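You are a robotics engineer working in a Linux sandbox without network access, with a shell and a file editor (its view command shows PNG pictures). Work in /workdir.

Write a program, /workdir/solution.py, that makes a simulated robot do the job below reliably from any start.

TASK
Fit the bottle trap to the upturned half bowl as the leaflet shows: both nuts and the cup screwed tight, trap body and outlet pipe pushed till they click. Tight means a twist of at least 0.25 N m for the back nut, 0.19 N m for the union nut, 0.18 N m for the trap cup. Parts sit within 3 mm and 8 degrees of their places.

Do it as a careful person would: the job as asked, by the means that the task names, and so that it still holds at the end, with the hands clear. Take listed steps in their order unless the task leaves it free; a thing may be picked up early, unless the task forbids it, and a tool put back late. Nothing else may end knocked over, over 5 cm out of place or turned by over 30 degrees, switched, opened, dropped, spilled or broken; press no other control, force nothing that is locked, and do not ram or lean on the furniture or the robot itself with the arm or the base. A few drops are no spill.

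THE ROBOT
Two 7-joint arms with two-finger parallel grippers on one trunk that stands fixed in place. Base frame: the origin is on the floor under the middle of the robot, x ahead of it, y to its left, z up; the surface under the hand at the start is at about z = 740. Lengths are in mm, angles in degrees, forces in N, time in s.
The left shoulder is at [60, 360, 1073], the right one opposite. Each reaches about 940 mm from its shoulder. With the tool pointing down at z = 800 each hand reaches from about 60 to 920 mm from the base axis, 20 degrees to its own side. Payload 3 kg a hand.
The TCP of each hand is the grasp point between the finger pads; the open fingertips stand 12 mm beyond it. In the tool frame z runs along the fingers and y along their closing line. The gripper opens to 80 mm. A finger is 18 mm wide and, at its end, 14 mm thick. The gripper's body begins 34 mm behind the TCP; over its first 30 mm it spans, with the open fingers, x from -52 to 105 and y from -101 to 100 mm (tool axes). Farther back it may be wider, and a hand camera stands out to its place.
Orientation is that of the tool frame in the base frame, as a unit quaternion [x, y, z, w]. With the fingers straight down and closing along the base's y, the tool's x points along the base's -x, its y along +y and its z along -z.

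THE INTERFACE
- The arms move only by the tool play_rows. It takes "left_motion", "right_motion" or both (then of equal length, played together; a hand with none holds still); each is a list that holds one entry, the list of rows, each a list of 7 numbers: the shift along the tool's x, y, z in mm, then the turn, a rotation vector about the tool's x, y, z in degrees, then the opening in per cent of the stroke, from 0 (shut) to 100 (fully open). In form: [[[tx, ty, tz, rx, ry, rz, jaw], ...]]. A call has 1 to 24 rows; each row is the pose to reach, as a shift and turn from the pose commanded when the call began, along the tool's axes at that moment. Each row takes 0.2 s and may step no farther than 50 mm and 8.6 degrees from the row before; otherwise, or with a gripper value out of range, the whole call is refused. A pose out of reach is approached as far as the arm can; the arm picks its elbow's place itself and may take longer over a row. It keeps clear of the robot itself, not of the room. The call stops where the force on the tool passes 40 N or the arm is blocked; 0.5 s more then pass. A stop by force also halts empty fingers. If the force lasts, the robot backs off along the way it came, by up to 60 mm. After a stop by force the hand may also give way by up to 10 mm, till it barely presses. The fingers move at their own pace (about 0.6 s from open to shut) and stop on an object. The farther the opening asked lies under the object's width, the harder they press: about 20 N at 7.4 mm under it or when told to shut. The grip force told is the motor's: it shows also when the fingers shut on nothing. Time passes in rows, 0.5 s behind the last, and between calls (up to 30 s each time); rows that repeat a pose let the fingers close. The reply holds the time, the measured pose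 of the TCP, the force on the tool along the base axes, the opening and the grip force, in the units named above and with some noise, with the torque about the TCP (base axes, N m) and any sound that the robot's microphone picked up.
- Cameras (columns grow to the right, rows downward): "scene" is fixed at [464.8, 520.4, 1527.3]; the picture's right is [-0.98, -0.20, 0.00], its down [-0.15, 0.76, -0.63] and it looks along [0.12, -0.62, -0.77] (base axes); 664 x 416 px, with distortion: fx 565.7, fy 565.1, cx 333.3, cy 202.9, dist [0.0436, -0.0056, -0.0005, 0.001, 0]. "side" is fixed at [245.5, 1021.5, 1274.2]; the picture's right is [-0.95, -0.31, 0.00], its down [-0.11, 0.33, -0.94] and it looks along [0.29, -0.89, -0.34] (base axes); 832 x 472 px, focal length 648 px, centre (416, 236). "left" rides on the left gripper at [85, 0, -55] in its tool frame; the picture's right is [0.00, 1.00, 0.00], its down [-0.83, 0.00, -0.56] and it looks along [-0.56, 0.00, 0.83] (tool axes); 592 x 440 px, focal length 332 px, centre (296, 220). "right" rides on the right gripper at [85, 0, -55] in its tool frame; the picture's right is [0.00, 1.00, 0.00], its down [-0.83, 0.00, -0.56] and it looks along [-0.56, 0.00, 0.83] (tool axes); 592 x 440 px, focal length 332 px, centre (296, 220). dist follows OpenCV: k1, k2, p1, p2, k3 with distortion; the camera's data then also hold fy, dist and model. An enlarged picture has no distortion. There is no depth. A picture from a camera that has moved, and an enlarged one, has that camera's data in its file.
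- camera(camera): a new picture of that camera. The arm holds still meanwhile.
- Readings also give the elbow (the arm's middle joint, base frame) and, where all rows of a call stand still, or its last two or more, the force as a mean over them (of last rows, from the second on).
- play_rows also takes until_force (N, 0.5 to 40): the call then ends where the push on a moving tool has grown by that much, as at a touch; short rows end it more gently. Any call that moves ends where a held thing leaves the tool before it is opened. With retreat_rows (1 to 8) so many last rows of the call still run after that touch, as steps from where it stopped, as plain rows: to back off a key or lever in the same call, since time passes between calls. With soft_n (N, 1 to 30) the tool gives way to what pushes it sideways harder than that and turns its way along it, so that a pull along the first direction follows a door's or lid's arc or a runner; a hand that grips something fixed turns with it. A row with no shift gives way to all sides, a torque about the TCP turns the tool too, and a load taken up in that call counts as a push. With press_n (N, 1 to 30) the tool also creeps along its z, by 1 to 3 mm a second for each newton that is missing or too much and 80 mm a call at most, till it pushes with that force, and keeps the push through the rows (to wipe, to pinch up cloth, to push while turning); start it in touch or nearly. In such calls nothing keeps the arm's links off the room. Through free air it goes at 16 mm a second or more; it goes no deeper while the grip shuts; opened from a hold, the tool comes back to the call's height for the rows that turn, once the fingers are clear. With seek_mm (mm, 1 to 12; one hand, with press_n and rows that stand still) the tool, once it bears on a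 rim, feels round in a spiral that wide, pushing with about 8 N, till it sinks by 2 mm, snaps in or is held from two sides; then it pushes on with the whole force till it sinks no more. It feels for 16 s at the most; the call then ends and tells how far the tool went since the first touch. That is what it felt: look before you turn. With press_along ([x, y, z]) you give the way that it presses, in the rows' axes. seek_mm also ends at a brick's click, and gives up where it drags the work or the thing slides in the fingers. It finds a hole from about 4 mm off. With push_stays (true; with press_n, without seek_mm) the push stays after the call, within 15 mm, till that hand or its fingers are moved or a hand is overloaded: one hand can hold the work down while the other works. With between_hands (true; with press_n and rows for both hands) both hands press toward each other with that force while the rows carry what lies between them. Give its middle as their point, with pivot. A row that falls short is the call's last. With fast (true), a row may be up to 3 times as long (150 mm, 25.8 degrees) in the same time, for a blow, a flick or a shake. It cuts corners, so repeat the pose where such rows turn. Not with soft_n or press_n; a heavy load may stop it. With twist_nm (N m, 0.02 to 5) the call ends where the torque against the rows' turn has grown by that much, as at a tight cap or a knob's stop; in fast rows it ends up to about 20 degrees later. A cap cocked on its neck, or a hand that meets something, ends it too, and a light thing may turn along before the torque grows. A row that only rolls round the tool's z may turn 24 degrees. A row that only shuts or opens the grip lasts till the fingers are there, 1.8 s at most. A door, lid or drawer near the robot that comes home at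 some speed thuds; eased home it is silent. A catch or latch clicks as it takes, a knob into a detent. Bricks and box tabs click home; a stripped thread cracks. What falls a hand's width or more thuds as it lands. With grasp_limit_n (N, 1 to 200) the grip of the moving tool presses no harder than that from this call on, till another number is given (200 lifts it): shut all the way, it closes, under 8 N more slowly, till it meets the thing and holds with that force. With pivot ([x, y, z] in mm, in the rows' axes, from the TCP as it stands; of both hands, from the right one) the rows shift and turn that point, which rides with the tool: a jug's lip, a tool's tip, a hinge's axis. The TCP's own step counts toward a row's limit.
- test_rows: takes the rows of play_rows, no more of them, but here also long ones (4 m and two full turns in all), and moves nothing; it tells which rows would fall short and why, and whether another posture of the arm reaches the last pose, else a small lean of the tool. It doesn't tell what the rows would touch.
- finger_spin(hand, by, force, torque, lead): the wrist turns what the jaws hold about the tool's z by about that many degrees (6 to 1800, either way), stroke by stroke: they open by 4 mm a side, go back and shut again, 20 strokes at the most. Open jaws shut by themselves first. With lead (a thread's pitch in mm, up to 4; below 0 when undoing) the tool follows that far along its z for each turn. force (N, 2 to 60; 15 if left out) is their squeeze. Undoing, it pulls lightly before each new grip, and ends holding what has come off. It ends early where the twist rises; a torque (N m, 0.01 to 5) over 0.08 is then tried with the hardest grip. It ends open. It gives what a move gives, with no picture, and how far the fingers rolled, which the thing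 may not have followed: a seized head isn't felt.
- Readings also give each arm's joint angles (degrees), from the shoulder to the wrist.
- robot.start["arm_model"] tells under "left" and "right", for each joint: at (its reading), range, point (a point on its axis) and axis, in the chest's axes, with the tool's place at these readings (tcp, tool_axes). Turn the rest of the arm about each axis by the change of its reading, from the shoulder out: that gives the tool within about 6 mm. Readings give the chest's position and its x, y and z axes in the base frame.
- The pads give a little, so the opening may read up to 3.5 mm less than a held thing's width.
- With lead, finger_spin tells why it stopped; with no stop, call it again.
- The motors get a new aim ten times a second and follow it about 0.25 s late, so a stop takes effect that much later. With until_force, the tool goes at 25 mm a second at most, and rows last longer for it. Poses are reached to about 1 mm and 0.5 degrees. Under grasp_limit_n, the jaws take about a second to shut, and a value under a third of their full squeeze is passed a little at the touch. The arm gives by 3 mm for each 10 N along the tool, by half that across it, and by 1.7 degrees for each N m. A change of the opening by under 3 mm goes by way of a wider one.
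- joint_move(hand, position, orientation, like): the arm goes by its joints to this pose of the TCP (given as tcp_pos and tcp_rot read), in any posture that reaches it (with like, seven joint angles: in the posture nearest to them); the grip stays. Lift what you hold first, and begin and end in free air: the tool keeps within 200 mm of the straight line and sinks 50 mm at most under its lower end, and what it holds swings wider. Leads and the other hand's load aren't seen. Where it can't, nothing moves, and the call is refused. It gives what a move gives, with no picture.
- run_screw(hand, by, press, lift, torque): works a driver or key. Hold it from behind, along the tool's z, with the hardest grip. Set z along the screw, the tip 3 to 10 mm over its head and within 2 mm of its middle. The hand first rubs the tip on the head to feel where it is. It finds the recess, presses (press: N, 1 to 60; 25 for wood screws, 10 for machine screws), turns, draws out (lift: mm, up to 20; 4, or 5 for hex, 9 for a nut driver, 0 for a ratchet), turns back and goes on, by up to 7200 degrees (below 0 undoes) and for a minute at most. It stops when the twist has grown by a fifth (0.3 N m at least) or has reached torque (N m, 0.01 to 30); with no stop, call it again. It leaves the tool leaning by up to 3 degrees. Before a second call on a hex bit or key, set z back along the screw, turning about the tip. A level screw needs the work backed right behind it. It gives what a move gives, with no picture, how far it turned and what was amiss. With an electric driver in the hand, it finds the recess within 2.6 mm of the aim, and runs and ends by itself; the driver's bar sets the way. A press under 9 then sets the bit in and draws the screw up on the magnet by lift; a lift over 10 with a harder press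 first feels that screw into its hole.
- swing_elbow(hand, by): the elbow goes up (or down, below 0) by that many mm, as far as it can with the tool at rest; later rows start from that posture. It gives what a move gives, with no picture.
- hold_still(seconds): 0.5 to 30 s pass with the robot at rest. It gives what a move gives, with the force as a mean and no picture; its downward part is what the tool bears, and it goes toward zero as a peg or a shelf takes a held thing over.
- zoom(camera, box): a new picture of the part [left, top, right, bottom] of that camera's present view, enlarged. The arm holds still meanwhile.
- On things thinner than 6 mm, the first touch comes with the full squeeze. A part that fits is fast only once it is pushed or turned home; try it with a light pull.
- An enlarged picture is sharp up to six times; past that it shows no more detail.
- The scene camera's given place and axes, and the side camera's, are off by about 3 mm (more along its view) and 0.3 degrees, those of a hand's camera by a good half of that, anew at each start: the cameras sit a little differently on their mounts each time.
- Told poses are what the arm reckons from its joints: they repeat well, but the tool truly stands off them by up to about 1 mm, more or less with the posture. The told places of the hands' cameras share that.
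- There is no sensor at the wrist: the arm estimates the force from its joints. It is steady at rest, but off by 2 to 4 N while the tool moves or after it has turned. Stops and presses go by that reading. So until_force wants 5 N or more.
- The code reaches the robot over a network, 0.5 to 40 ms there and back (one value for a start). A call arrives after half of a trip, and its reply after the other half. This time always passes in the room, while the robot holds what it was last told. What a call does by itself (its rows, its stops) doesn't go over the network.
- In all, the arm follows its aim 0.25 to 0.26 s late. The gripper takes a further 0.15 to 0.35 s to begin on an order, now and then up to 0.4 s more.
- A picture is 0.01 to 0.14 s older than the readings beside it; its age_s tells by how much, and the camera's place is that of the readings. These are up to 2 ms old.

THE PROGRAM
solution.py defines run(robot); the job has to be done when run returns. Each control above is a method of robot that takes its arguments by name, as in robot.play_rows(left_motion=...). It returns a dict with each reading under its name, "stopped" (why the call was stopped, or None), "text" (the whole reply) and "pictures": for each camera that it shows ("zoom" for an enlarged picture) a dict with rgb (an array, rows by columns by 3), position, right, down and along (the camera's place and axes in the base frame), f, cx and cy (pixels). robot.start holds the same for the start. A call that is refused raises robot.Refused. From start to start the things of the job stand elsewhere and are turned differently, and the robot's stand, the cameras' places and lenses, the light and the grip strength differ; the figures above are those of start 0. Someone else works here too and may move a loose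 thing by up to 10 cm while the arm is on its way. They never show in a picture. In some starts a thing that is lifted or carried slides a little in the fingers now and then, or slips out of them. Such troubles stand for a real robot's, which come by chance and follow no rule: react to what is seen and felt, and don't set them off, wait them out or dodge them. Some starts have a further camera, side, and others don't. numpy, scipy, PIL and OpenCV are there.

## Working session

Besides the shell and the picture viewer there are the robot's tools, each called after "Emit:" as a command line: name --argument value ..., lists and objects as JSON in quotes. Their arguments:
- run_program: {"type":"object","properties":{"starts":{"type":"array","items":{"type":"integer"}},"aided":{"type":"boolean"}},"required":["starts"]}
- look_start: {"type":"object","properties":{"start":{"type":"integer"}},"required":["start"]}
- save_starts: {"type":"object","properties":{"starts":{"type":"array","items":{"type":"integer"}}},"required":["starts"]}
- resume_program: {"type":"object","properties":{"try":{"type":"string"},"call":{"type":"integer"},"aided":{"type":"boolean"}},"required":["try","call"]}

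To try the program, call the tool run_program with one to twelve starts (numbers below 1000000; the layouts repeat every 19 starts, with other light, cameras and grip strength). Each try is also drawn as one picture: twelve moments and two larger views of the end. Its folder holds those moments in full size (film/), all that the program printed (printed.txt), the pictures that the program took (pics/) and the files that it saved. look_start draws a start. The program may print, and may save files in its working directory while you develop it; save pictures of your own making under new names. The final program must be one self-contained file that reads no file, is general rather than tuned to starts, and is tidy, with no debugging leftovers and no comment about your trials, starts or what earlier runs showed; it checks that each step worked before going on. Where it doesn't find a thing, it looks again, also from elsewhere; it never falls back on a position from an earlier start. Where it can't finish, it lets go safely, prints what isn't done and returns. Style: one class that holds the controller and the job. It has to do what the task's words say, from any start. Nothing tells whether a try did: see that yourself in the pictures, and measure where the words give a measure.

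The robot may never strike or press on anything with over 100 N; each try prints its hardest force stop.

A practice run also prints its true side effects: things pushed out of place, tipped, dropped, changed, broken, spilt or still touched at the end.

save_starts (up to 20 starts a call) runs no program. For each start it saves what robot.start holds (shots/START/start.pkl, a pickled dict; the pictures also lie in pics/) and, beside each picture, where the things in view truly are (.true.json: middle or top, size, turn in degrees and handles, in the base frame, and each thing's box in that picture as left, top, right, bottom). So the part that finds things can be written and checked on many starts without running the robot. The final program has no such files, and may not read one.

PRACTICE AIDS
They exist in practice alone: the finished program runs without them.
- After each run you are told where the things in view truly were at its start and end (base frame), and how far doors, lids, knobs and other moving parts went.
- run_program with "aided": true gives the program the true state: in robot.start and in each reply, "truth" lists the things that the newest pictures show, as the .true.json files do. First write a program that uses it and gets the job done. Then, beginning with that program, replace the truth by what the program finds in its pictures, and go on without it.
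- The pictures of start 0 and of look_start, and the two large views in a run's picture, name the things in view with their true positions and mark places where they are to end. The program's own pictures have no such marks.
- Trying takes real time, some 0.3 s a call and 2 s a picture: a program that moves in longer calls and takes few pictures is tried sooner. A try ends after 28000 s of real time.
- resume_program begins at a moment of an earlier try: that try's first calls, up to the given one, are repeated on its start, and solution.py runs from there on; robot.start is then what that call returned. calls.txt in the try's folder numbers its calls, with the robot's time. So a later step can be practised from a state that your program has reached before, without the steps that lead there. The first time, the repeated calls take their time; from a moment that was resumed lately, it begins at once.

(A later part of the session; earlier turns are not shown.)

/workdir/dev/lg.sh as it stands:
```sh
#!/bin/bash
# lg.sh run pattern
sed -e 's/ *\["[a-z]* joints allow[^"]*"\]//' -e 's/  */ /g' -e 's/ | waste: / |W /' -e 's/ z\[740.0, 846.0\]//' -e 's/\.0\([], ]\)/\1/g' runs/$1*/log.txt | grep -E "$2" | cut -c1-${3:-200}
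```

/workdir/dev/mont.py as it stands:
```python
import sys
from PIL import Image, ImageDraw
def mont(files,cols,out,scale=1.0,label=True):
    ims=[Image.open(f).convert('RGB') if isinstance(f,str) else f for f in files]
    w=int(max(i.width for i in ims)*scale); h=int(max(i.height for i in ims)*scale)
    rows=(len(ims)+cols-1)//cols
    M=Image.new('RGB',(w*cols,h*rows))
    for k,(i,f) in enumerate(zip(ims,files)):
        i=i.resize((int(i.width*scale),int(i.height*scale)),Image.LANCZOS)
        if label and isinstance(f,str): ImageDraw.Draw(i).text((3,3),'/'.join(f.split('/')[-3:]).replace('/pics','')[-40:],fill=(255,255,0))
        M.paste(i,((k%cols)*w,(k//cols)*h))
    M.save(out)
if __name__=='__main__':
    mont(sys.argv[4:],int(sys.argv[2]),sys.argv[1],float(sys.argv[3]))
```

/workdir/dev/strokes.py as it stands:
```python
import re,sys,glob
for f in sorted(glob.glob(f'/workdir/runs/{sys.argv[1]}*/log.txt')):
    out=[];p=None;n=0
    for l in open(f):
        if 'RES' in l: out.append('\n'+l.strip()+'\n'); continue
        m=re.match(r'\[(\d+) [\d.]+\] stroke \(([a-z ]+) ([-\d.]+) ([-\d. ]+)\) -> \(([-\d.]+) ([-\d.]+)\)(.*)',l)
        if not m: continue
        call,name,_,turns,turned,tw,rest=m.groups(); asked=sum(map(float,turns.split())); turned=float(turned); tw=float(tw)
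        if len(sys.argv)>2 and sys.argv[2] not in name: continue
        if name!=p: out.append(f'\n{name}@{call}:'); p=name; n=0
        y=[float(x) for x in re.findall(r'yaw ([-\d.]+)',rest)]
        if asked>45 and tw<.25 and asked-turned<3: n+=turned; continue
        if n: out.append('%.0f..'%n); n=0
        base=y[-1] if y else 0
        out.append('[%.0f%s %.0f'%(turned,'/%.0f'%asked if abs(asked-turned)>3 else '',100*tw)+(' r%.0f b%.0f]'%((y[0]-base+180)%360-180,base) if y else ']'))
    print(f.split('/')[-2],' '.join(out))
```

```bash
cd /workdir; for s in 51 57 54; do echo == $s; grep -n 'heard' runs/044_start$s/log.txt | sed -e 's/  */ /g' | sed -e 's/call.*heard/ heard/' | cut -c1-140; done; grep -n -i -E "click|snap" runs/044_start51/calls.txt | head; head -c 600 runs/044_start51/calls.txt; ls runs/044_start51 | grep -v -E '^fit_'
```

```text
== 51
346:[602 1083.9]  heard: snap']
409:[674 1207.4]  heard: pop']
418:[700 1271.7]  heard: snap']
== 57
418:[749 1275.8]  heard: snap']
490:[831 1421.7]  heard: pop']
496:[851 1475.0]  heard: snap']
588:[1027 1722.3]  heard: snap']
== 54
333:[604 1088.6]  heard: snap']
386:[686 1229.8]  heard: pop']
387:[687 1235.3]  heard: snap']
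497:[897 1555.5]  heard: snap']
1 4.0 s play_rows
2 7.1 s play_rows
3 7.1 s camera
4 8.9 s play_rows
5 8.9 s camera
6 10.6 s play_rows
7 10.6 s camera
8 12.4 s play_rows
9 12.4 s camera
10 13.9 s play_rows
11 13.9 s camera
12 16.3 s play_rows
13 16.3 s camera
14 17.9 s play_rows
15 17.9 s camera
16 19.6 s play_rows
17 19.6 s camera
18 21.4 s play_rows
19 21.4 s camera
20 23.1 s play_rows
21 23.1 s camera
22 27.3 s play_rows
23 30.8 s play_rows
24 30.8 s camera
25 32.5 s play_rows
26 32.5 s camera
27 34.3 s play_rows
28 34.3 s camera
29 36.1 s play_rows
30 36.1 s camera
31 37.8 s play_rows
32 37.8 s camera
33 40.2 s play_rowscalls.txt
film
film.png
joints.txt
log.txt
pics
printed.txt
solution.py
state_117_fibre_washer.pkl
state_241_back_nut.pkl
state_264_flanged_seal.pkl
state_287_tailpiece.pkl
state_580_union_nut.pkl
state_606_trap_body.pkl
state_630_cup_seal.pkl
state_654_dip_tube.pkl
state_72_survey.pkl
state_861_trap_cup.pkl
state_93_rubber_washer.pkl
views.pkl
```

```bash
cd /workdir; sed -n 398,421p runs/044_start51/log.txt | sed -e 's/  */ /g' -e 's/\["[a-z]* joints allow[^"]*"\]//' | cut -c1-260; echo; sed -n 378,390p runs/044_start54/log.txt | sed -e 's/  */ /g' | cut -c1-260;  echo; sed -n 482,492p runs/044_start57/log.txt | sed -e 's/  */ /g' | cut -c1-260; grep -c pop runs/044_start50/log.txt; awk '$1>=668 && $1<=680' runs/044_start51/joints.txt | cut -d' ' -f1-10
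```

```text
[666 1197.3] fit98 measure_held [ 671.89 30.99 1003.14] axis [0.59 0.25] yaw -0.0 score 0.84 seen 0.82
[666 1197.3] fit99 measure_held [ 671.71 31.2 1004.08] axis [-0.06 0.43] yaw -0.0 score 0.87 seen 0.82
[666 1197.3] fit100 measure_held [ 671.64 31.24 1004.12] axis [0.03 0.38] yaw 0.0 score 0.86 seen 0.82
[666 1197.3] fit101 measure_held [ 671.91 31.05 1003.95] axis [-0.3 0.64] yaw -0.0 score 0.84 seen 0.82
[666 1197.3] fit102 measure_held [ 672.03 30.97 1003.88] axis [-0.45 0.76] yaw -0.0 score 0.82 seen 0.82
[666 1197.3] held [ 0.19 -0.17 38.79] [-0.01 0. -1. ]
[667 1197.3] fit103 measure_mouth [632.27 53.08 810.82] axis [-0. 0.] yaw -146.5 score 0.68 seen 1.00
[667 1197.3] aim (trap cup) -> ([632.26 53.27 991.1 ] -30.13 -0.43 9.40)
[673 1205.6] call {'until_force': 7} [632.2, 53.5, 998.4] F [-0.5, -0.6, 0.2] T 0.03 w 55.1 g 37.4 q7 -1.1 stopped in row 5 (left hand): the force on the tool changed by as much as was asked; the commanded pose now lies on the row's line, as far along as the t
[673 1207.4] lower ([632.26 53.27 998.1 ] -30.13 -0.43 1.50) -> 0.30
[673 1207.4] insert (trap cup) -> True
[674 1207.4] call {} [632.3, 53.5, 998.3] F [0.6, -0.6, 0.0] T -0.15 w 66.3 g 0.1 q7 -1.0 ['heard: pop']
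[677 1211.8] fit104 height_over_seat [632.82 53.47 811.68] axis [-0. -0.] yaw -146.5 score 0.85 seen 1.00
[677 1211.8] over seat trap cup 1.68 bowl [632.82 53.47 810. ] trap cup: [633.0, 53.0] z[959.0, 1006.0] yaw 3.0 tilt 0 | waste: [633.0, 54.0] z[740.0, 846.0] yaw -146.0 tilt 0 | trap body: [613.0, 40.0] z[888.0, 963.0] yaw -147.0 tilt 0
[682 1221.6] call {'press_n': 8, 'twist_nm': 0.7} [633.4, 53.5, 991.8] F [-0.7, 1.7, 8.2] T 0.0 w 55.8 g 38.4 q7 -118.9 
[684 1229.3] stroke (trap cup 6.85 160.00) -> (160.14 0.07) trap cup: [633.0, 53.0] z[957.0, 1004.0] yaw -158.0 tilt 0 | waste: [633.0, 54.0] z[740.0, 846.0] yaw -146.0 tilt 0 | trap body: [612.0, 42.0] z[886.0, 961.0] yaw -152.0 tilt 0
[688 1238.1] call {'press_n': 8, 'twist_nm': 0.7} [633.6, 53.5, 991.9] F [1.3, -0.3, 8.3] T 0.07 w 55.8 g 38.2 q7 -118.9 
[690 1245.8] stroke (trap cup 6.85 160.00) -> (160.36 -0.09) trap cup: [633.0, 53.0] z[956.0, 1003.0] yaw 42.0 tilt 0 | waste: [633.0, 54.0] z[740.0, 846.0] yaw -146.0 tilt 0 | trap body: [612.0, 43.0] z[886.0, 961.0] yaw -155.0 tilt 0
[694 1255.1] call {'press_n': 8, 'twist_nm': 0.7} [633.5, 53.8, 991.3] F [1.1, -0.5, 8.8] T 0.06 w 55.4 g 37.9 q7 -118.0 
[696 1262.8] stroke (trap cup 6.85 160.00) -> (160.03 0.00) trap cup: [633.0, 54.0] z[955.0, 1002.0] yaw -118.0 tilt 0 | waste: [633.0, 54.0] z[740.0, 846.0] yaw -146.0 tilt 0 | trap body: [610.0, 47.0] z[886.0, 961.0] yaw -164.0 tilt 0
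[700 1271.7] call {'press_n': 8, 'twist_nm': 0.7} [633.4, 53.6, 989.9] F [0.6, 0.2, 8.4] T 0.26 w 55.4 g 37.9 q7 -117.2 ['heard: snap']
[702 1279.8] stroke (trap cup 6.85 160.00) -> (159.89 0.11) trap cup: [633.0, 54.0] z[954.0, 1001.0] yaw 83.0 tilt 0 | waste: [633.0, 54.0] z[740.0, 846.0] yaw -146.0 tilt 0 | trap body: [610.0, 48.0] z[887.0, 962.0] yaw -168.0 tilt 0
[706 1288.8] call {'press_n': 8, 'twist_nm': 0.7} [633.2, 53.7, 989.8] F [-2.1, 3.8, 7.9] T 0.04 w 55.4 g 38.1 q7 -21.2 
[708 1293.5] stroke (trap cup 6.85 59.59) -> (59.47 0.03) trap cup: [633.0, 54.0] z[953.0, 1000.0] yaw 23.0 tilt 0 | waste: [633.0, 54.0] z[740.0, 846.0] yaw -146.0 tilt 0 | trap body: [610.0, 48.0] z[887.0, 962.0] yaw -168.0 tilt 0

[671 1208.2] held [-0.16 0.15 39.67] [ 0.01 -0. -1. ]
[672 1208.2] fit85 measure_mouth [605.37 -6.15 809.73] axis [-0. -0.] yaw -107.9 score 0.77 seen 1.00
[672 1208.2] aim (trap cup) -> ([605.2 -6.25 990.9 ] -100.14 0.43 9.40)
[677 1214.7] call {'until_force': 7} [605.5, -5.9, 998.3] F [-0.4, -0.8, -0.4] T -0.17 w 55.4 g 29.0 q7 -53.2 stopped in row 5 (left hand): the force on the tool changed by as much as was asked; the commanded pose now lies on the row's line, as far along as th
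[677 1216.6] lower ([605.2 -6.25 997.9 ] -100.14 0.43 1.50) -> 0.40
[677 1216.6] insert (trap cup) -> True
[681 1221.0] fit86 height_over_seat [605.26 -6. 809.73] axis [0. 0.] yaw -107.9 score 0.82 seen 1.00
[681 1221.0] over seat trap cup -0.27 bowl [605.26 -6. 810. ] trap cup: [605.0, -6.0] z[958.0, 1005.0] yaw 87.0 tilt 0 | waste: [605.0, -6.0] z[740.0, 846.0] yaw -107.0 tilt 0 | trap body: [598.0, -29.0] z[887.0, 962.0] yaw -108.0 tilt 0
[686 1229.8] call {'press_n': 8, 'twist_nm': 0.7} [606.1, -6.2, 992.6] F [-2.6, -0.1, 7.1] T -0.24 w 56.1 g 29.3 q7 -109.2 ['heard: pop']
[687 1235.3] call {} [605.9, -6.0, 992.7] F [-0.7, -1.9, -1.7] T 0.01 w 68.0 g 0.1 q7 -109.2 ['heard: snap']
[688 1237.3] stroke (trap cup 1.13 160.00) -> (159.81 -0.25) trap cup: [606.0, -6.0] z[957.0, 1004.0] yaw -73.0 tilt 0 | waste: [605.0, -6.0] z[740.0, 846.0] yaw -107.0 tilt 0 | trap body: [598.0, -29.0] z[887.0, 962.0] yaw -109.0 tilt 0
[692 1246.1] call {'press_n': 8, 'twist_nm': 0.7} [606.0, -6.1, 991.9] F [-1.8, -1.0, 9.1] T -0.28 w 55.8 g 29.3 q7 -110.8 
[694 1253.8] stroke (trap cup 1.13 160.00) -> (159.92 0.05) trap cup: [606.0, -6.0] z[956.0, 1003.0] yaw 127.0 tilt 0 | waste: [605.0, -6.0] z[740.0, 846.0] yaw -107.0 tilt 0 | trap body: [598.0, -29.0] z[887.0, 962.0] yaw -109.0 tilt 0

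[815 1396.2] held [-13.08 0.11 37.74] [ 0.34 0. -0.94]
[816 1396.2] fit106 measure_mouth [599.27 -65.88 809.54] axis [0. 0.] yaw -141.5 score 0.66 seen 1.00
[816 1396.2] aim (trap cup) -> ([598.76 -65.84 990.98] -172.78 19.83 9.40)
[822 1404.3] call {'until_force': 7} [598.9, -65.8, 998.9] F [-0.2, 0.6, 0.4] T 0.03 w 55.7 g 28.6 q7 -116.8 
[822 1405.8] lower ([598.76 -65.84 997.98] -172.78 19.83 1.50) -> 0.92
[822 1405.8] insert (trap cup) -> True
[826 1410.9] fit107 height_over_seat [599.17 -65.33 809.86] axis [-0. 0.] yaw -141.5 score 0.80 seen 1.00
[826 1410.9] over seat trap cup -0.14 bowl [599.17 -65.33 810. ] trap cup: [599.0, -66.0] z[958.0, 1005.0] yaw -7.0 tilt 0 | waste: [599.0, -65.0] z[740.0, 846.0] yaw -142.0 tilt 0 | trap body: [580.0, -81.0] z[887.0, 962.0] yaw -141.0 tilt 0
[831 1421.7] call {'press_n': 8, 'twist_nm': 0.7} [600.1, -65.7, 992.9] F [-1.1, 1.3, 7.8] T 0.13 w 56.0 g 29.0 q7 -121.6 ['heard: pop']
[833 1429.3] stroke (trap cup -3.27 160.00) -> (159.94 0.00) trap cup: [599.0, -66.0] z[957.0, 1004.0] yaw -167.0 tilt 0 | waste: [599.0, -65.0] z[740.0, 846.0] yaw -142.0 tilt 0 | trap body: [580.0, -80.0] z[886.0, 961.0] yaw -144.0 tilt 0
[837 1438.0] call {'press_n': 8, 'twist_nm': 0.7} [600.0, -65.5, 991.8] F [-0.6, -0.8, 6.4] T 0.03 w 56.0 g 28.4 q7 -120.3 
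0
668 play_rows left 631.8 52.8 1041.6 0.26 0.966 -0.003 0.005
669 play_rows left 632.7 53.8 1003.3 0.26 0.966 0.001 0.005
670 play_rows left 632.3 52.6 1003.5 0.26 0.966 0.001 0.005
671 play_rows left 632.4 53.3 1002.3 0.26 0.966 -0.003 0.0
672 play_rows left 632.2 53.5 1003.3 0.26 0.966 -0.003 0.005
673 play_rows left 632.2 53.5 998.4 0.26 0.966 0.0 0.005
674 play_rows left 632.3 53.5 998.3 0.26 0.966 0.0 0.005
675 play_rows left 631.9 53.4 1034.6 0.26 0.966 0.001 0.004
676 play_rows left 636.7 50.4 1060.1 0.286 0.958 -0.004 0.0
678 play_rows left 633.6 53.8 994.6 0.596 0.803 0.004 -0.001
679 play_rows left 632.5 53.2 993.7 0.596 0.803 0.0 0.0
680 play_rows left 632.7 53.5 993.7 -0.061 0.998 0.0 -0.002
```

```bash
cd /workdir; python dev/strokes.py 044 nut | cut -c1-1900
```

```text
044_start49 
044_start50 
back nut@160: 1420.. [17 -12 r21 b-81] [17 -4 r4 b-81] [17 18 r-13 b-81] [17 62 r-19 b-84] [-9 -32 r-13 b-82] [17 91 r-19 b-87] [-8 -22 r-15 b-84] [17 91 r-21 b-94] [-8 -65 r-20 b-92] [17 73 r-21 b-99] 
union nut@368: 1070.. [16 18 r17 b-103] [17 75 r18 b-119] [-8 -18 r25 b-118] [17 -6 r7 b-118] [17 88 r2 b-126] [-8 3 r10 b-126] [17 6 r-7 b-126] [17 74 r-12 b-135] [-8 -3 r-3 b-135] [17 90 r-3 b-143] [-8 -4 r5 b-143] [17 98 r5 b-151] [-8 -1 r12 b-151] [17 -8 r-4 b-151] [17 74 r-4 b-163] [-8 -4 r4 b-163] [17 -7 r-13 b-163] [17 -3 r-29 b-164] [17 78 r-30 b-175] [-8 -12 r-22 b-175] [17 65 r-22 b171] [-8 -16 r-14 b171] [17 83 r-16 b163] [-8 -1 r-9 b163] [17 57 r-12 b157] [-8 -3 r-4 b157] [17 -4 r-21 b157] [17 68 r-22 b146] [-8 -3 r-14 b146] [17 -5 r-30 b146] [17 83 r-30 b133] [-8 -27 r-22 b133] [17 82 r-23 b124] [-8 1 r-15 b124] [17 72 r-15 b115] [-8 -1 r-7 b115] [17 81 r-15 b114] [-8 -12 r-7 b114] [17 4 r-25 b114] [17 84 r-25 b104] [-8 -2 r-17 b104] [17 0 r-34 b104]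 [17 0 r-51 b104] [17 95 r-52 b91] [-8 4 r-43 b91] [17 74 r-49 b83] [-8 -9 r-40 b83] [17 6 r-57 b83] [17 34 r-71 b81] [-8 -31 r-63 b81] [17 47 r-70 b78] [-8 -37 r-63 b79] [17 72 r-72 b75]
044_start51 
back nut@145: 1420.. [17 8 r72 b-93] [16 41 r57 b-94] [-8 -37 r62 b-92] [18 51 r54 b-100] [-8 -28 r58 b-97] [17 46 r55 b-106] 
union nut@320: 1049.. [21 29 r58 b-108] [16 36 r46 b-112] [-8 11 r53 b-112] [17 13 r36 b-112] [17 68 r36 b-124] [-8 -10 r43 b-124] [17 69 r44 b-133] [-8 -18 r52 b-133] [17 61 r48 b-138] [-8 -18 r55 b-137] [17 -11 r39 b-138] [17 14 r23 b-138] [17 -8 r5 b-138] [17 2 r-11 b-138] [17 77 r-11 b-145] [-8 -4 r-3 b-145] [17 -2 r-18 b-146] [17 32 r-34 b-146] [-8 -26 r-26 b-146] [17 33 r-38 b-147] [-8 -50 r-32 b-145] [17 70 r-41 b-146]
044_start52 
044_start53 
back nut@151: 1420.. [17 9 r-83 b-92] [17 49 r-99 b-92] [-8 -28 r-94 b-89] [17 63 r-103 b-97] [-8 -19 r-101 b-92] [17 39 r-103 b-98] [-8 -55 r-102 b-93] [17 48 r-102 b-100] 
union nut@341: 1070.. [17 -2 r9 b-102] [17 68 r9 b-117] [-8 -41 r16 b-117] [17 87 r13 b-124] [-8 2 r21 b-124] [16 -8 r5 b-124] [17 99 r4 b-137] [-8 -4 r12 b-137] [17 82 r8 b-142] [-8 -3 r17 b-142] [17 -7 r0 b-142] [17 -10 r-16 b-142] [17 71 r-23 b-151] [-8 5 r-16 b-151] [17 8 r-32 b-151] [17 -11 r-49 b-151] [17 20 r-65 b-152] [17 73 r-76 b-155] [-8 -58 r-69 b-154] [17 74 r-77 b-158]
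044_start54 
back nut@156: 1420.. [17 4 r-171 b-90] [17 33 r173 b-90] [-8 -31 r-180 b-90] [17 54 r174 b-92] [-8 -55 r179 b-90] [17 36 r173 b-91] 
union nut@344: 1070.. [16 29 r1 b-95] [-8 16 r9 b-95] [17 5 r-7 b-95] [17 91 r-17 b-96] [-8 -26 r-10 b-96] [17 74 r-10 b-101] [-8 -7 r-2 b-101] [17 5 r-19 b-101] [17 50 r-30 b-103] [-8 2 r-23 b-103] [17 -3 r-40 b-103] [17 -7 r-58 b-103] [17 0 r-74 b-103] [17 39 r-84 b-104] [-8 -29 r-76 b-104] [17 43 r-84 b-104] [-8 -31 r-76 b-104] [17 21 r-82 b-106] [-8 -14 r-74 b-106] [17 34 r-82 b-107]
044_start55 
044_start56 
044_start57 
back nut@147: 1420.. [17 2 r-7 b-88] [17 32 r-19 b-89] [-8 -34 r-13 b-88] [17 36 r-24 b-90] [-8 -55 r-23 b-89] [17 56 r-26 b-92] 
union nut@325: 1070.. [17 8 r79 b-93] [16 89 r71 b-97] [-7 -12 r78 b-97] [17 76 r78 b-103] [-8 -1 r85 b-103] [17 -4 r68 b-103] [17 -4 r51 b-103] [16 62 r50 b-105] [-8 -1 r58 b-105] [17 35 r50 b-107] [-8 -8 r57 b-106] [17 89 r58 b-110] [-8 2 r65 b-110] [17 26 r50 b-110] [-8 -2 r58 b-110] [18 8 r43 b-110] [17 75 r43 b-113] [-8 -1 r51 b-113] [18 78 r51 b-117] [-8 -4 r58 b-117] [17 4 r41 b-117] [16 47 r41 b-120] [-8 1 r50 b-120] [17 68 r49 b-125] [-8 2 r57 b-125] [17 79 r58 b-130] [-8 4 r65 b-129] [16 74 r57 b-132] [-8 -8 r66 b-132] [17 4 r49 b-132] [17 69 r46 b-136] [-8 -1 r54 b-136] [17 57 r53 b-138] [-8 -13 r61 b-138] [17 6 r44 b-138] [17 1 r28 b-138] [17 19 r13 b-139] [16 65 r-2 b-140] [-8 -65 r-1 b-139] [17 45 r-4 b-142]
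044_start58 
044_start59 
back nut@148: 1420.. [17 -5 r-63 b-90] [17 -6 r-80 b-90] [17 -0 r-97 b-90] [17 2 r-114 b-90] [17 -1 r-131 b-90] [17 6 r-149 b-90] [17 3 r-165 b-90] [17 -1 r177 b-90] [17 1 r160 b-90] [17 10 r143 b-90] [17 6 r128 b-90] [17 15 r111 b-90] [17 45 r108 b-92] [-8 -25 r115 b-91] [17 28 r107 b-92] [-8 -39 r112 b-90] [17 29 r107 b-92] [-9 -43 r113 b-91] [17 34 r109 b-94] 
union nut@429: 1040.. [30 -1 r-144 b-96] [16 32 r-158 b-96] [-8 2 r-150 b-96] [16 28 r-157 b-97] [-8 -4 r-149 b-97] [17 -2 r-166 b-97] [17 65 r-166 b-100] [-8 1 r-159 b-100] [17 41 r-159 b-103] [-8 -12 r-151 b-103] [17 65 r-158 b-104] [-8 1 r-149 b-104] [17 56 r-157 b-105] [-8 -8 r-150 b-105] [17 55 r-157 b-106] [-8 -0 r-149 b-106] [17 55 r-159 b-107] [-8 -27 r-152 b-107] [17 -6 r-169 b-107] [17 -5 r174 b-107] [17 -7 r157 b-107] [17 81 r157 b-109] [-8 -3 r165 b-109] [17 2 r148 b-109] [17 4 r131 b-109] [17 54 r119 b-110] [-8 -27 r126 b-109] [17 55 r117 b-111] [-8 -32 r123 b-109] [17 42 r116 b-111]
044_start60 
```

```bash
cd /workdir; tail -n +26 runs/044_start58/log.txt | sed -e 's/  */ /g' -e 's/\["[a-z]* joints allow[^"]*"\]//' | cut -c1-250; ls runs/044_start58/*.jpg
```

```text
[69 99.1] bowl [640.53 60.7 810. ] -79.52952829355269 waste: [640.0, 61.0] z[740.0, 846.0] yaw -80.0 tilt 0 missing []
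[69 99.1] grasps rubber washer 118 ((11.52 left 18.57 0) (11.72 left 28.57 0))
[72 133.6] fit13 pick [541.73 254.74 747.93] axis [ 0. -0.] yaw 178.6 score 0.77 seen 1.00
[74 136.1] call {'until_force': 7} [541.5, 254.3, 759.3] F [-1.3, -0.6, -0.4] T -0.06 w 71.9 g 0.0 q7 -1.8 
[74 137.7] lower ([541.73 254.74 758.5 ] 18.57 0) -> 0.80
[76 141.5] pick rubber washer left ([542. 254.4 788.6] 18.42 0.07) held [-0.37 0. 10.4 ] 59.2 rubber washer: [541.0, 254.0] z[778.0, 784.0] yaw -92.0 tilt 1
[78 145.5] fit14 measure_held [683.51 76.2 865.37] axis [-0.39 0.33] yaw 178.6 score 0.66 seen 0.89
[78 145.5] fit15 measure_held [683.02 75.97 866.71] axis [0.18 0.38] yaw 178.6 score 0.62 seen 0.87
[78 145.5] fit16 measure_held [683.55 76.21 865.34] axis [-0.41 0.32] yaw 178.6 score 0.66 seen 0.89
[78 145.5] fit17 measure_held [683.51 76.2 865.37] axis [-0.39 0.33] yaw 178.6 score 0.66 seen 0.89
[78 145.5] fit18 measure_held [683.74 76.28 865.2 ] axis [-0.52 0.32] yaw 178.6 score 0.67 seen 0.89
[78 145.5] fit19 measure_held [686.14 76.91 860.9 ] axis [3.43 1.24] yaw 178.5 score 0.53 seen 0.92
[78 145.5] fit20 measure_held [685.53 76.75 861.3 ] axis [4.12 1.6 ] yaw 178.5 score 0.50 seen 0.91
[78 145.5] held [-0.53 -0.09 10.93] [ 0.01 0.01 -1. ]
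[79 145.5] fit21 measure_mouth [640.89 60.67 809.47] axis [ 0. -0.] yaw -79.5 score 0.90 seen 1.00
[79 145.5] aim (rubber washer) -> ([640.42 60.61 820.4 ] 18.53 0.36 36.00)
[85 155.9] call {'until_force': 7} [640.6, 60.5, 851.9] F [-0.8, -0.4, 2.2] T 0.14 w 59.2 g 23.1 q7 25.1 
[85 157.8] lower ([640.42 60.61 852.4 ] 18.53 0.36 1.50) -> -0.50
[86 157.8] call {'until_force': 7} [640.4, 60.7, 826.8] F [3.0, 0.9, 2.2] T 0.02 w 59.2 g 23.3 q7 24.7 
[86 160.2] lower ([640.42 60.61 824.96] 18.53 0.36 4) -> 1.84
[86 160.2] insert (rubber washer) -> True
[90 165.8] fit22 height_over_seat [640.91 60.62 814.7 ] axis [-0. -0.] yaw -79.5 score 0.70 seen 1.00
[90 165.8] over seat rubber washer 4.70 bowl [640.89 60.67 810. ] rubber washer: [640.0, 61.0] z[811.0, 827.0] yaw -92.0 tilt 8 | waste: [640.0, 61.0] z[740.0, 846.0] yaw -80.0 tilt 0
[92 172.1] unwind () -> None
[92 172.1] grasps rubber washer 350 ((36.35 left -90.00 0) (37.45 left 0.00 0))
[96 181.7] fit23 pick [636.39 61.77 814.85] axis [-0. 0.] yaw 0.0 score 0.30 seen 1.00
[96 181.7] !! pick (rubber washer 1) LookupError('the rubber washer is no longer where it was')
[129 238.5] unwind () -> None
[149 262.9] !! search (rubber washer) RuntimeError('the rubber washer was not found')
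[149 262.9] !! fit_part (rubber washer) RuntimeError('the rubber washer was not found')
[150 273.5] END []
runs/044_start58/fit_001_calibrate.jpg
runs/044_start58/fit_002_calibrate.jpg
runs/044_start58/fit_003_calibrate.jpg
runs/044_start58/fit_004_calibrate.jpg
runs/044_start58/fit_005_calibrate.jpg
runs/044_start58/fit_006_calibrate.jpg
runs/044_start58/fit_007_calibrate.jpg
runs/044_start58/fit_008_calibrate.jpg
runs/044_start58/fit_009_calibrate.jpg
runs/044_start58/fit_010_calibrate.jpg
runs/044_start58/fit_011_calibrate.jpg
runs/044_start58/fit_012_calibrate.jpg
runs/044_start58/fit_013_pick.jpg
runs/044_start58/fit_014_measure_held.jpg
runs/044_start58/fit_015_measure_held.jpg
runs/044_start58/fit_016_measure_held.jpg
runs/044_start58/fit_017_measure_held.jpg
runs/044_start58/fit_018_measure_held.jpg
runs/044_start58/fit_019_measure_held.jpg
runs/044_start58/fit_020_measure_held.jpg
runs/044_start58/fit_021_measure_mouth.jpg
runs/044_start58/fit_022_height_over_seat.jpg
runs/044_start58/fit_023_pick.jpg
```

```bash
cd /workdir; a=$(grep -n 'DONE union' runs/044_start59/log.txt | cut -d: -f1); tail -n +$a runs/044_start59/log.txt | sed -e 's/  */ /g' -e 's/\["[a-z]* joints allow[^"]*"\]//' | cut -c1-250; grep -n -E "passed|40 N|blocked" runs/044_start59/log.txt | cut -c1-330 | head -5; grep -n 'trap body' runs/044_start59/log.txt | head -3 | cut -c1-200
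```

```text
[752 1259.0] DONE union nut cpu 98
[752 1259.0] grasps trap body 154 ((150.18 right -184.80 0) (152.08 right 170.20 0))
[754 1259.0] call {} [594.1, -150.9, 864.7] F [-0.2, 1.2, -3.5] T -0.06 w 69.0 g 0.0 q7 -151.2 ['stops so far: 1, the hardest at 40 N']
[755 1263.2] fit71 pick [ 588.68 -145.29 740. ] axis [-0. 0.] yaw -5.1 score 0.01 seen 1.00
[755 1263.2] !! pick (trap body 0) LookupError('the trap body is no longer where it was')
[756 1263.2] call {} [649.4, -217.2, 970.8] F [-0.9, 1.3, -4.4] T 0.02 w 80.0 g 0.0 q7 -164.7 ['stops so far: 1, the hardest at 40 N']
[758 1265.9] call {} [558.4, -229.4, 969.4] F [1.0, 1.1, -3.6] T 0.15 w 80.0 g 0.0 q7 -164.8 ['stops so far: 1, the hardest at 40 N']
[760 1268.8] call {} [521.5, -135.7, 969.3] F [0.0, 0.7, -2.4] T 0.02 w 80.0 g 0.0 q7 -155.6 ['stops so far: 1, the hardest at 40 N']
[762 1271.0] call {} [598.2, -85.1, 970.5] F [-0.6, 0.9, -3.1] T 0.06 w 80.0 g 0.1 q7 -153.4 ['stops so far: 1, the hardest at 40 N']
[764 1273.3] call {} [396.8, -144.6, 997.4] F [-1.1, -0.8, 0.2] T -0.23 w 80.0 g 0.1 q7 13.3 ['stops so far: 1, the hardest at 40 N']
[765 1281.7] call {} [379.9, -150.4, 1000.2] F [0.0, -1.5, -0.7] T -0.32 w 80.0 g 0.1 q7 23.2 ['stops so far: 1, the hardest at 40 N']
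[767 1283.2] call {} [480.5, -150.1, 999.7] F [-0.6, -0.6, -0.1] T -0.23 w 80.0 g 0.1 q7 20.5 ['stops so far: 1, the hardest at 40 N']
[769 1285.4] call {} [579.8, -150.2, 1000.3] F [-1.6, -1.5, -0.9] T -0.28 w 80.0 g 0.0 q7 18.9 ['stops so far: 1, the hardest at 40 N']
[771 1287.7] call {} [679.9, -149.8, 999.7] F [-1.3, -1.4, -0.6] T -0.16 w 80.0 g 0.1 q7 17.1 ['stops so far: 1, the hardest at 40 N']
[773 1289.9] call {} [765.2, -150.3, 1028.2] F [-0.2, -1.3, -0.7] T -0.3 w 80.0 g 0.0 q7 18.0 ['stops so far: 1, the hardest at 40 N']
[775 1291.9] call {} [765.6, -350.3, 1027.9] F [-1.6, 0.6, -0.9] T -0.16 w 80.0 g 0.1 q7 0.2 ['stops so far: 1, the hardest at 40 N']
[777 1294.7] call {} [679.9, -350.2, 1000.4] F [-0.3, -0.7, -0.5] T -0.19 w 80.0 g 0.1 q7 0.2 ['stops so far: 1, the hardest at 40 N']
[779 1296.9] call {} [580.0, -350.2, 999.1] F [-0.8, -1.3, -1.9] T -0.29 w 80.0 g 0.2 q7 0.5 ['stops so far: 1, the hardest at 40 N']
[781 1299.2] call {} [480.0, -350.1, 999.9] F [-0.5, -1.1, -0.7] T -0.2 w 80.0 g 0.1 q7 1.4 ['stops so far: 1, the hardest at 40 N']
[783 1301.4] call {} [380.1, -349.7, 1000.7] F [-0.9, -1.0, -1.4] T -0.21 w 80.0 g 0.0 q7 2.0 ['stops so far: 1, the hardest at 40 N']
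[785 1303.6] call {} [330.4, -520.9, 1099.9] F [-1.8, -0.7, -1.8] T -0.24 w 80.0 g 0.1 q7 -18.7 ['stops so far: 1, the hardest at 40 N']
[786 1306.5] call {} [380.9, 50.3, 999.0] F [0.4, -0.4, -1.8] T 0.02 w 79.6 g 0.0 q7 33.3 ['stops so far: 1, the hardest at 40 N']
[788 1311.1] call {} [480.1, 50.1, 999.5] F [0.0, -0.8, -2.5] T -0.01 w 79.6 g 0.1 q7 30.4 ['stops so far: 1, the hardest at 40 N']
[790 1313.3] call {} [579.7, 50.0, 1000.3] F [1.3, 0.5, -2.2] T 0.09 w 79.6 g 0.0 q7 28.6 ['stops so far: 1, the hardest at 40 N']
[792 1315.6] call {} [679.7, 49.6, 999.7] F [-0.2, -0.4, -2.4] T -0.08 w 79.6 g 0.1 q7 26.5 ['stops so far: 1, the hardest at 40 N']
[794 1317.9] call {} [764.7, 50.0, 1028.7] F [1.2, 0.2, -3.0] T 0.02 w 79.6 g 0.0 q7 26.2 ['stops so far: 1, the hardest at 40 N']
[796 1320.0] call {} [765.4, 230.0, 1027.1] F [-0.3, -0.7, -2.2] T 0.01 w 79.6 g 0.0 q7 12.3 ['stops so far: 1, the hardest at 40 N']
[798 1322.9] call {} [680.0, 230.3, 1000.8] F [-1.5, 0.6, -1.0] T 0.15 w 79.6 g 0.1 q7 11.2 ['stops so far: 1, the hardest at 40 N']
[800 1325.0] call {} [580.1, 229.6, 999.8] F [-1.4, 0.7, -1.4] T 0.14 w 79.6 g 0.1 q7 12.1 ['stops so far: 1, the hardest at 40 N']
[802 1327.4] call {} [479.7, 229.7, 999.7] F [-1.4, -0.4, -1.7] T -0.09 w 79.6 g 0.0 q7 13.2 ['stops so far: 1, the hardest at 40 N']
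[804 1329.7] call {} [380.0, 230.5, 1000.6] F [-0.4, 1.4, 0.1] T 0.09 w 79.6 g 0.1 q7 14.1 ['stops so far: 1, the hardest at 40 N']
[805 1332.0] !! search (trap body) RuntimeError('the trap body was not found')
[805 1332.0] !! fit_part (trap body) RuntimeError('the trap body was not found')
[806 1332.0] call {} [329.6, 520.5, 1097.9] F [-0.8, -0.2, -2.6] T 0.05 w 79.6 g 0.1 q7 -17.4 ['stops so far: 1, the hardest at 40 N']
[807 1349.5] call {} [330.4, 519.7, 1100.0] F [-1.5, -0.1, -2.2] T 0.13 w 79.6 g 0.1 q7 -17.5 ['stops so far: 1, the hardest at 40 N']
[807 1351.3] END ['rubber washer', 'fibre washer', 'back nut', 'flanged seal', 'tailpiece', 'union nut']
78:[127 228.3]     call {} [484.7, 173.6, 755.8] F [2.0, 0.4, 0.4] T -0.09 w 57.8 g 20.0 q7 -155.6 stopped in row 1 (left hand): the force on the tool passed its limit at 40 N (the readings are from after the stop); the commanded pose is now the measured one ['stops so far: 1, the hardest at 40 N', 'stopped in row 1 (left hand):
79:[128 229.4]     call {} [484.7, 174.4, 785.7] F [-0.4, -0.5, -0.3] T -0.06 w 56.9 g 20.0 q7 -153.7  ['stops so far: 1, the hardest at 40 N']
81:[129 231.8]     call {} [614.2, -24.2, 881.8] F [1.0, 0.0, -0.2] T -0.03 w 56.8 g 19.1 q7 -137.8  ['stops so far: 1, the hardest at 40 N']
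92:[132 235.5]     call {} [660.1, -14.8, 881.8] F [0.7, 1.1, 0.8] T -0.04 w 56.8 g 19.2 q7 -141.5  ['stops so far: 1, the hardest at 40 N']
93:[133 238.3]     call {} [660.6, -15.8, 864.9] F [-0.5, 0.4, -2.1] T 0.05 w 56.8 g 19.1 q7 -141.5  ['stops so far: 1, the hardest at 40 N']
22:[72 107.1]   found trap body [ 594.01 -151.12  740.  ] -4.8 | trap body: [619.0, -153.0] z[740.0, 815.0] yaw -5.0 tilt 0
326:[350 626.9] measure_bowl [658.76  -8.83 810.  ] -93.6 waste: [659.0, -8.0] z[740.0, 846.0] yaw -94.0 tilt 0 | trap body: [619.0, -153.0] z[740.0, 815.0] yaw -5.0 tilt 0
780:[750 1256.4] measure_bowl [655.9   -7.54 810.  ] -111.0 waste: [657.0, -7.0] z[740.0, 846.0] yaw -111.0 tilt 0 | trap body: [692.0, -194.0] z[710.0, 834.0] yaw -10.0 tilt 32
```

```bash
cd /workdir; ls runs/044_start59/pics | tail -32 | grep png | tr '\n' ' '; python dev/mont.py dev/v.png 3 0.75 runs/044_start58/fit_022_height_over_seat.jpg runs/044_start58/fit_023_pick.jpg runs/044_start58/fit_014_measure_held.jpg $(ls runs/044_start59/pics/*.png | tail -25 | head -3); sed -n 70,78p runs/044_start59/log.txt | sed -e 's/  */ /g' | cut -c1-260
```

```text
833_right.png 835_right.png 837_right.png 839_right.png 841_right.png 843_right.png 846_left.png 848_left.png 850_left.png 852_left.png 854_left.png 856_left.png 858_left.png 860_left.png 862_left.png 864_left.png [113 204.7] insert (fibre washer) -> True
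[117 209.3] fit32 height_over_seat [658.59 -15.66 809.31] axis [-0. 0.] yaw -90.2 score 0.86 seen 1.00
[117 209.3] over seat fibre washer -0.69 bowl [659.64 -15.34 810. ] fibre washer: [659.0, -15.0] z[815.0, 818.0] yaw -132.0 tilt 0 | waste: [660.0, -15.0] z[740.0, 846.0] yaw -90.0 tilt 0
[117 209.3] DONE fibre washer cpu 82
[117 209.3] grasps back nut 347 ((2.03 left -170.00 0) (2.23 left -180.00 0))
[121 220.9] fit33 pick [485.19 174.71 740.49] axis [ 0. -0.] yaw 0.0 score 0.83 seen 1.00
[126 226.6] call {'until_force': 7} [484.8, 173.7, 755.5] F [0.2, 1.4, 0.8] T 0.09 w 69.0 g 0.1 q7 -155.5 
[126 228.3] lower ([485.19 174.71 755.5 ] -170.00 0) -> 0.00
[127 228.3] call {} [484.7, 173.6, 755.8] F [2.0, 0.4, 0.4] T -0.09 w 57.8 g 20.0 q7 -155.6 stopped in row 1 (left hand): the force on the tool passed its limit at 40 N (the readings are from after the stop); the commanded pose is now the measured one ['stops 
```

View /workdir/dev/v.png

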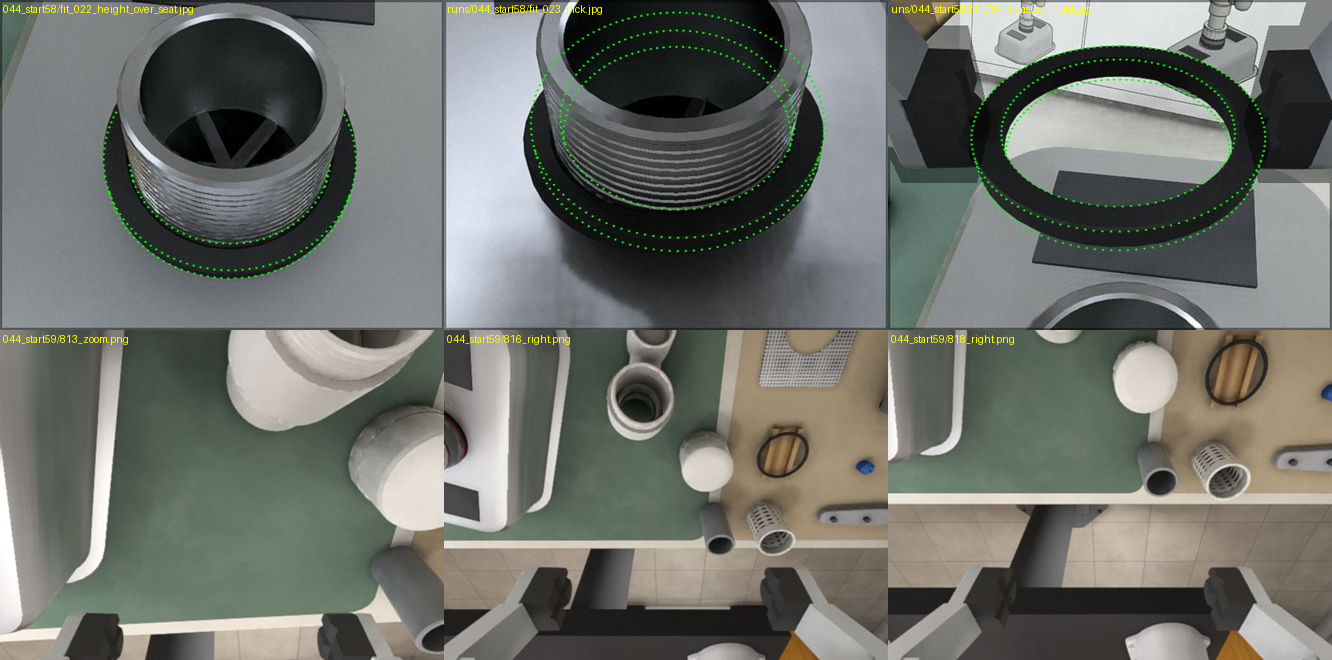

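```bash
cd /workdir; awk '$1>=345 && $1<=432 || $1>=742 && $1<=756' runs/044_start59/joints.txt | awk '{printf "%s %s %s %.0f %.0f %.0f | ", $1, substr($2,1,1), substr($3,1,1), $4,$5,$6} NR%4==0{print ""}'; echo; ls runs/044_start59/film; dev/lg.sh 044_start59 'DONE|pick |unwind' 150
```

```text
345 p l 659 -15 834 | 347 p l 660 -12 827 | 348 p l 659 -11 885 | 349 p l 663 -66 984 | 
351 p l 660 -14 901 | 354 p l 468 -47 854 | 356 p l 468 -46 775 | 357 p l 468 -46 775 | 
358 p l 467 -46 759 | 359 p l 467 -46 759 | 360 p l 468 -46 789 | 361 p l 682 -9 885 | 
364 p l 656 -9 885 | 365 p l 657 -9 868 | 366 p l 657 -8 867 | 367 p l 656 -9 866 | 
368 p l 657 -9 868 | 369 p l 656 -9 860 | 370 p l 656 -9 860 | 371 p l 656 -9 884 | 
372 p l 664 -9 909 | 375 p l 467 -216 855 | 377 p l 467 -216 820 | 378 p l 466 -216 820 | 
379 p l 466 -216 821 | 380 p l 466 -216 819 | 381 p l 466 -216 792 | 382 p l 466 -216 792 | 
383 p l 466 -216 822 | 384 p l 701 -24 925 | 387 p l 658 -8 926 | 388 p l 659 -9 908 | 
389 p l 658 -9 908 | 390 p l 658 -9 908 | 391 p l 658 -9 908 | 392 p l 658 -8 901 | 
393 p l 658 -8 901 | 394 p l 658 -8 940 | 395 p l 663 -10 966 | 397 p l 329 520 1102 | 
398 p l 330 520 1100 | 400 p r 774 -234 924 | 401 p r 793 -222 855 | 403 p r 793 -223 779 | 
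404 p r 793 -222 762 | 405 p r 793 -222 762 | 406 p r 793 -222 792 | 407 p r 642 55 952 | 
410 p r 656 -9 953 | 411 p r 657 -9 935 | 412 p r 657 -9 935 | 413 p r 656 -8 935 | 
414 p r 657 -9 935 | 415 p r 657 -9 929 | 416 p r 656 -9 884 | 417 p r 656 -9 884 | 
418 p r 656 -9 940 | 419 p r 655 -7 965 | 421 p r 560 -240 1130 | 422 j r 560 -240 1130 | 
423 p r 607 26 1022 | 424 p r 607 27 893 | 425 p r 657 -8 858 | 426 p r 656 -10 857 | 
427 p r 656 -9 857 | 428 p r 658 -6 857 | 429 p r 658 -6 857 | 430 p r 657 -11 854 | 
431 p r 657 -10 857 | 432 p r 657 -10 857 | 742 p r 658 -7 850 | 743 p r 658 -7 850 | 
744 p r 657 -7 849 | 745 p r 657 -7 849 | 747 p r 612 32 880 | 748 p r 612 31 950 | 
749 p r 624 26 1016 | 751 p r 653 -4 964 | 754 p r 594 -151 865 | 756 p r 649 -217 971 | 

00_0s.png
01_36s.png
02_88s.png
03_153s.png
04_218s.png
05_338s.png
06_467s.png
07_710s.png
08_833s.png
09_975s.png
10_1200s.png
11_1351s.png
[58 79.4] unwind () -> None
[75 141.3] fit13 pick [579.25 204.91 748.38] axis [ 0. -0.] yaw 176.7 score 0.74 seen 1.00
[79 148.7] pick rubber washer left ([578.5 204.9 788.2] 6.77 0.24) held [-0.5 0. 8.8] 58.6 rubber washer: [579, 205] z[779, 785] yaw -92 tilt 1
[93 172.6] DONE rubber washer cpu 81
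[96 177.4] fit23 pick [669.15 201.73 748.48] axis [0. 0.] yaw 177.4 score 0.78 seen 1.00
[103 188.4] pick fibre washer left ([668.8 202.5 788.8] 87.24 0.33) held [-0.01 -0. 9.8 ] 59 fibre washer: [669, 203] z[779, 782] yaw -92 tilt 0
[117 209.3] DONE fibre washer cpu 82
[121 220.9] fit33 pick [485.19 174.71 740.49] axis [ 0. -0.] yaw 0 score 0.83 seen 1.00
[128 231.8] pick back nut left ([484.7 174.4 785.7] -169.90 -0.11) held [ 0.65 -0. 15.8 ] 57.8 back nut: [486, 175] z[769, 784] yaw 30 tilt 0
[352 629.2] DONE back nut cpu 88
[355 635.6] fit45 pick [469.2 -46.19 740.47] axis [ 0. -0.] yaw 0 score 0.91 seen 1.00
[360 644.4] pick flanged seal left ([467.5 -46.3 788.9] -0.25 -9.87) held [ 1.51 0. 18.73] 43.4 flanged seal: [470, -46] z[770, 787] yaw 145 tilt 1
[373 661.1] DONE flanged seal cpu 90
[376 666.7] fit49 pick [ 466.39 -216.01 740.68] axis [ 0. -0.] yaw 0 score 0.88 seen 1.00
[383 677.9] pick tailpiece left ([ 466. -216.5 822.2] -20.15 -0.13) held [ 0.08 0. 51.8 ] 37.6 tailpiece: [467, -216] z[770, 832] yaw -106 tilt 0
[396 696.3] DONE tailpiece cpu 93
[402 712.8] fit59 pick [ 795.45 -223.27 740.55] axis [-0. -0.] yaw -0 score 0.95 seen 1.00
[406 719.2] pick union nut right ([ 792.7 -222.4 792. ] 170.00 20.10) held [-5.38 0. 21.68] 55.6 union nut: [795, -222] z[770, 791] yaw 109 tilt 0
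[422 746.2] unwind () -> None
[752 1259] DONE union nut cpu 98
[755 1263.2] fit71 pick [ 588.68 -145.29 740. ] axis [-0. 0.] yaw -5.1 score 0.01 seen 1.00
[755 1263.2] !! pick (trap body 0) LookupError('the trap body is no longer where it was')
```

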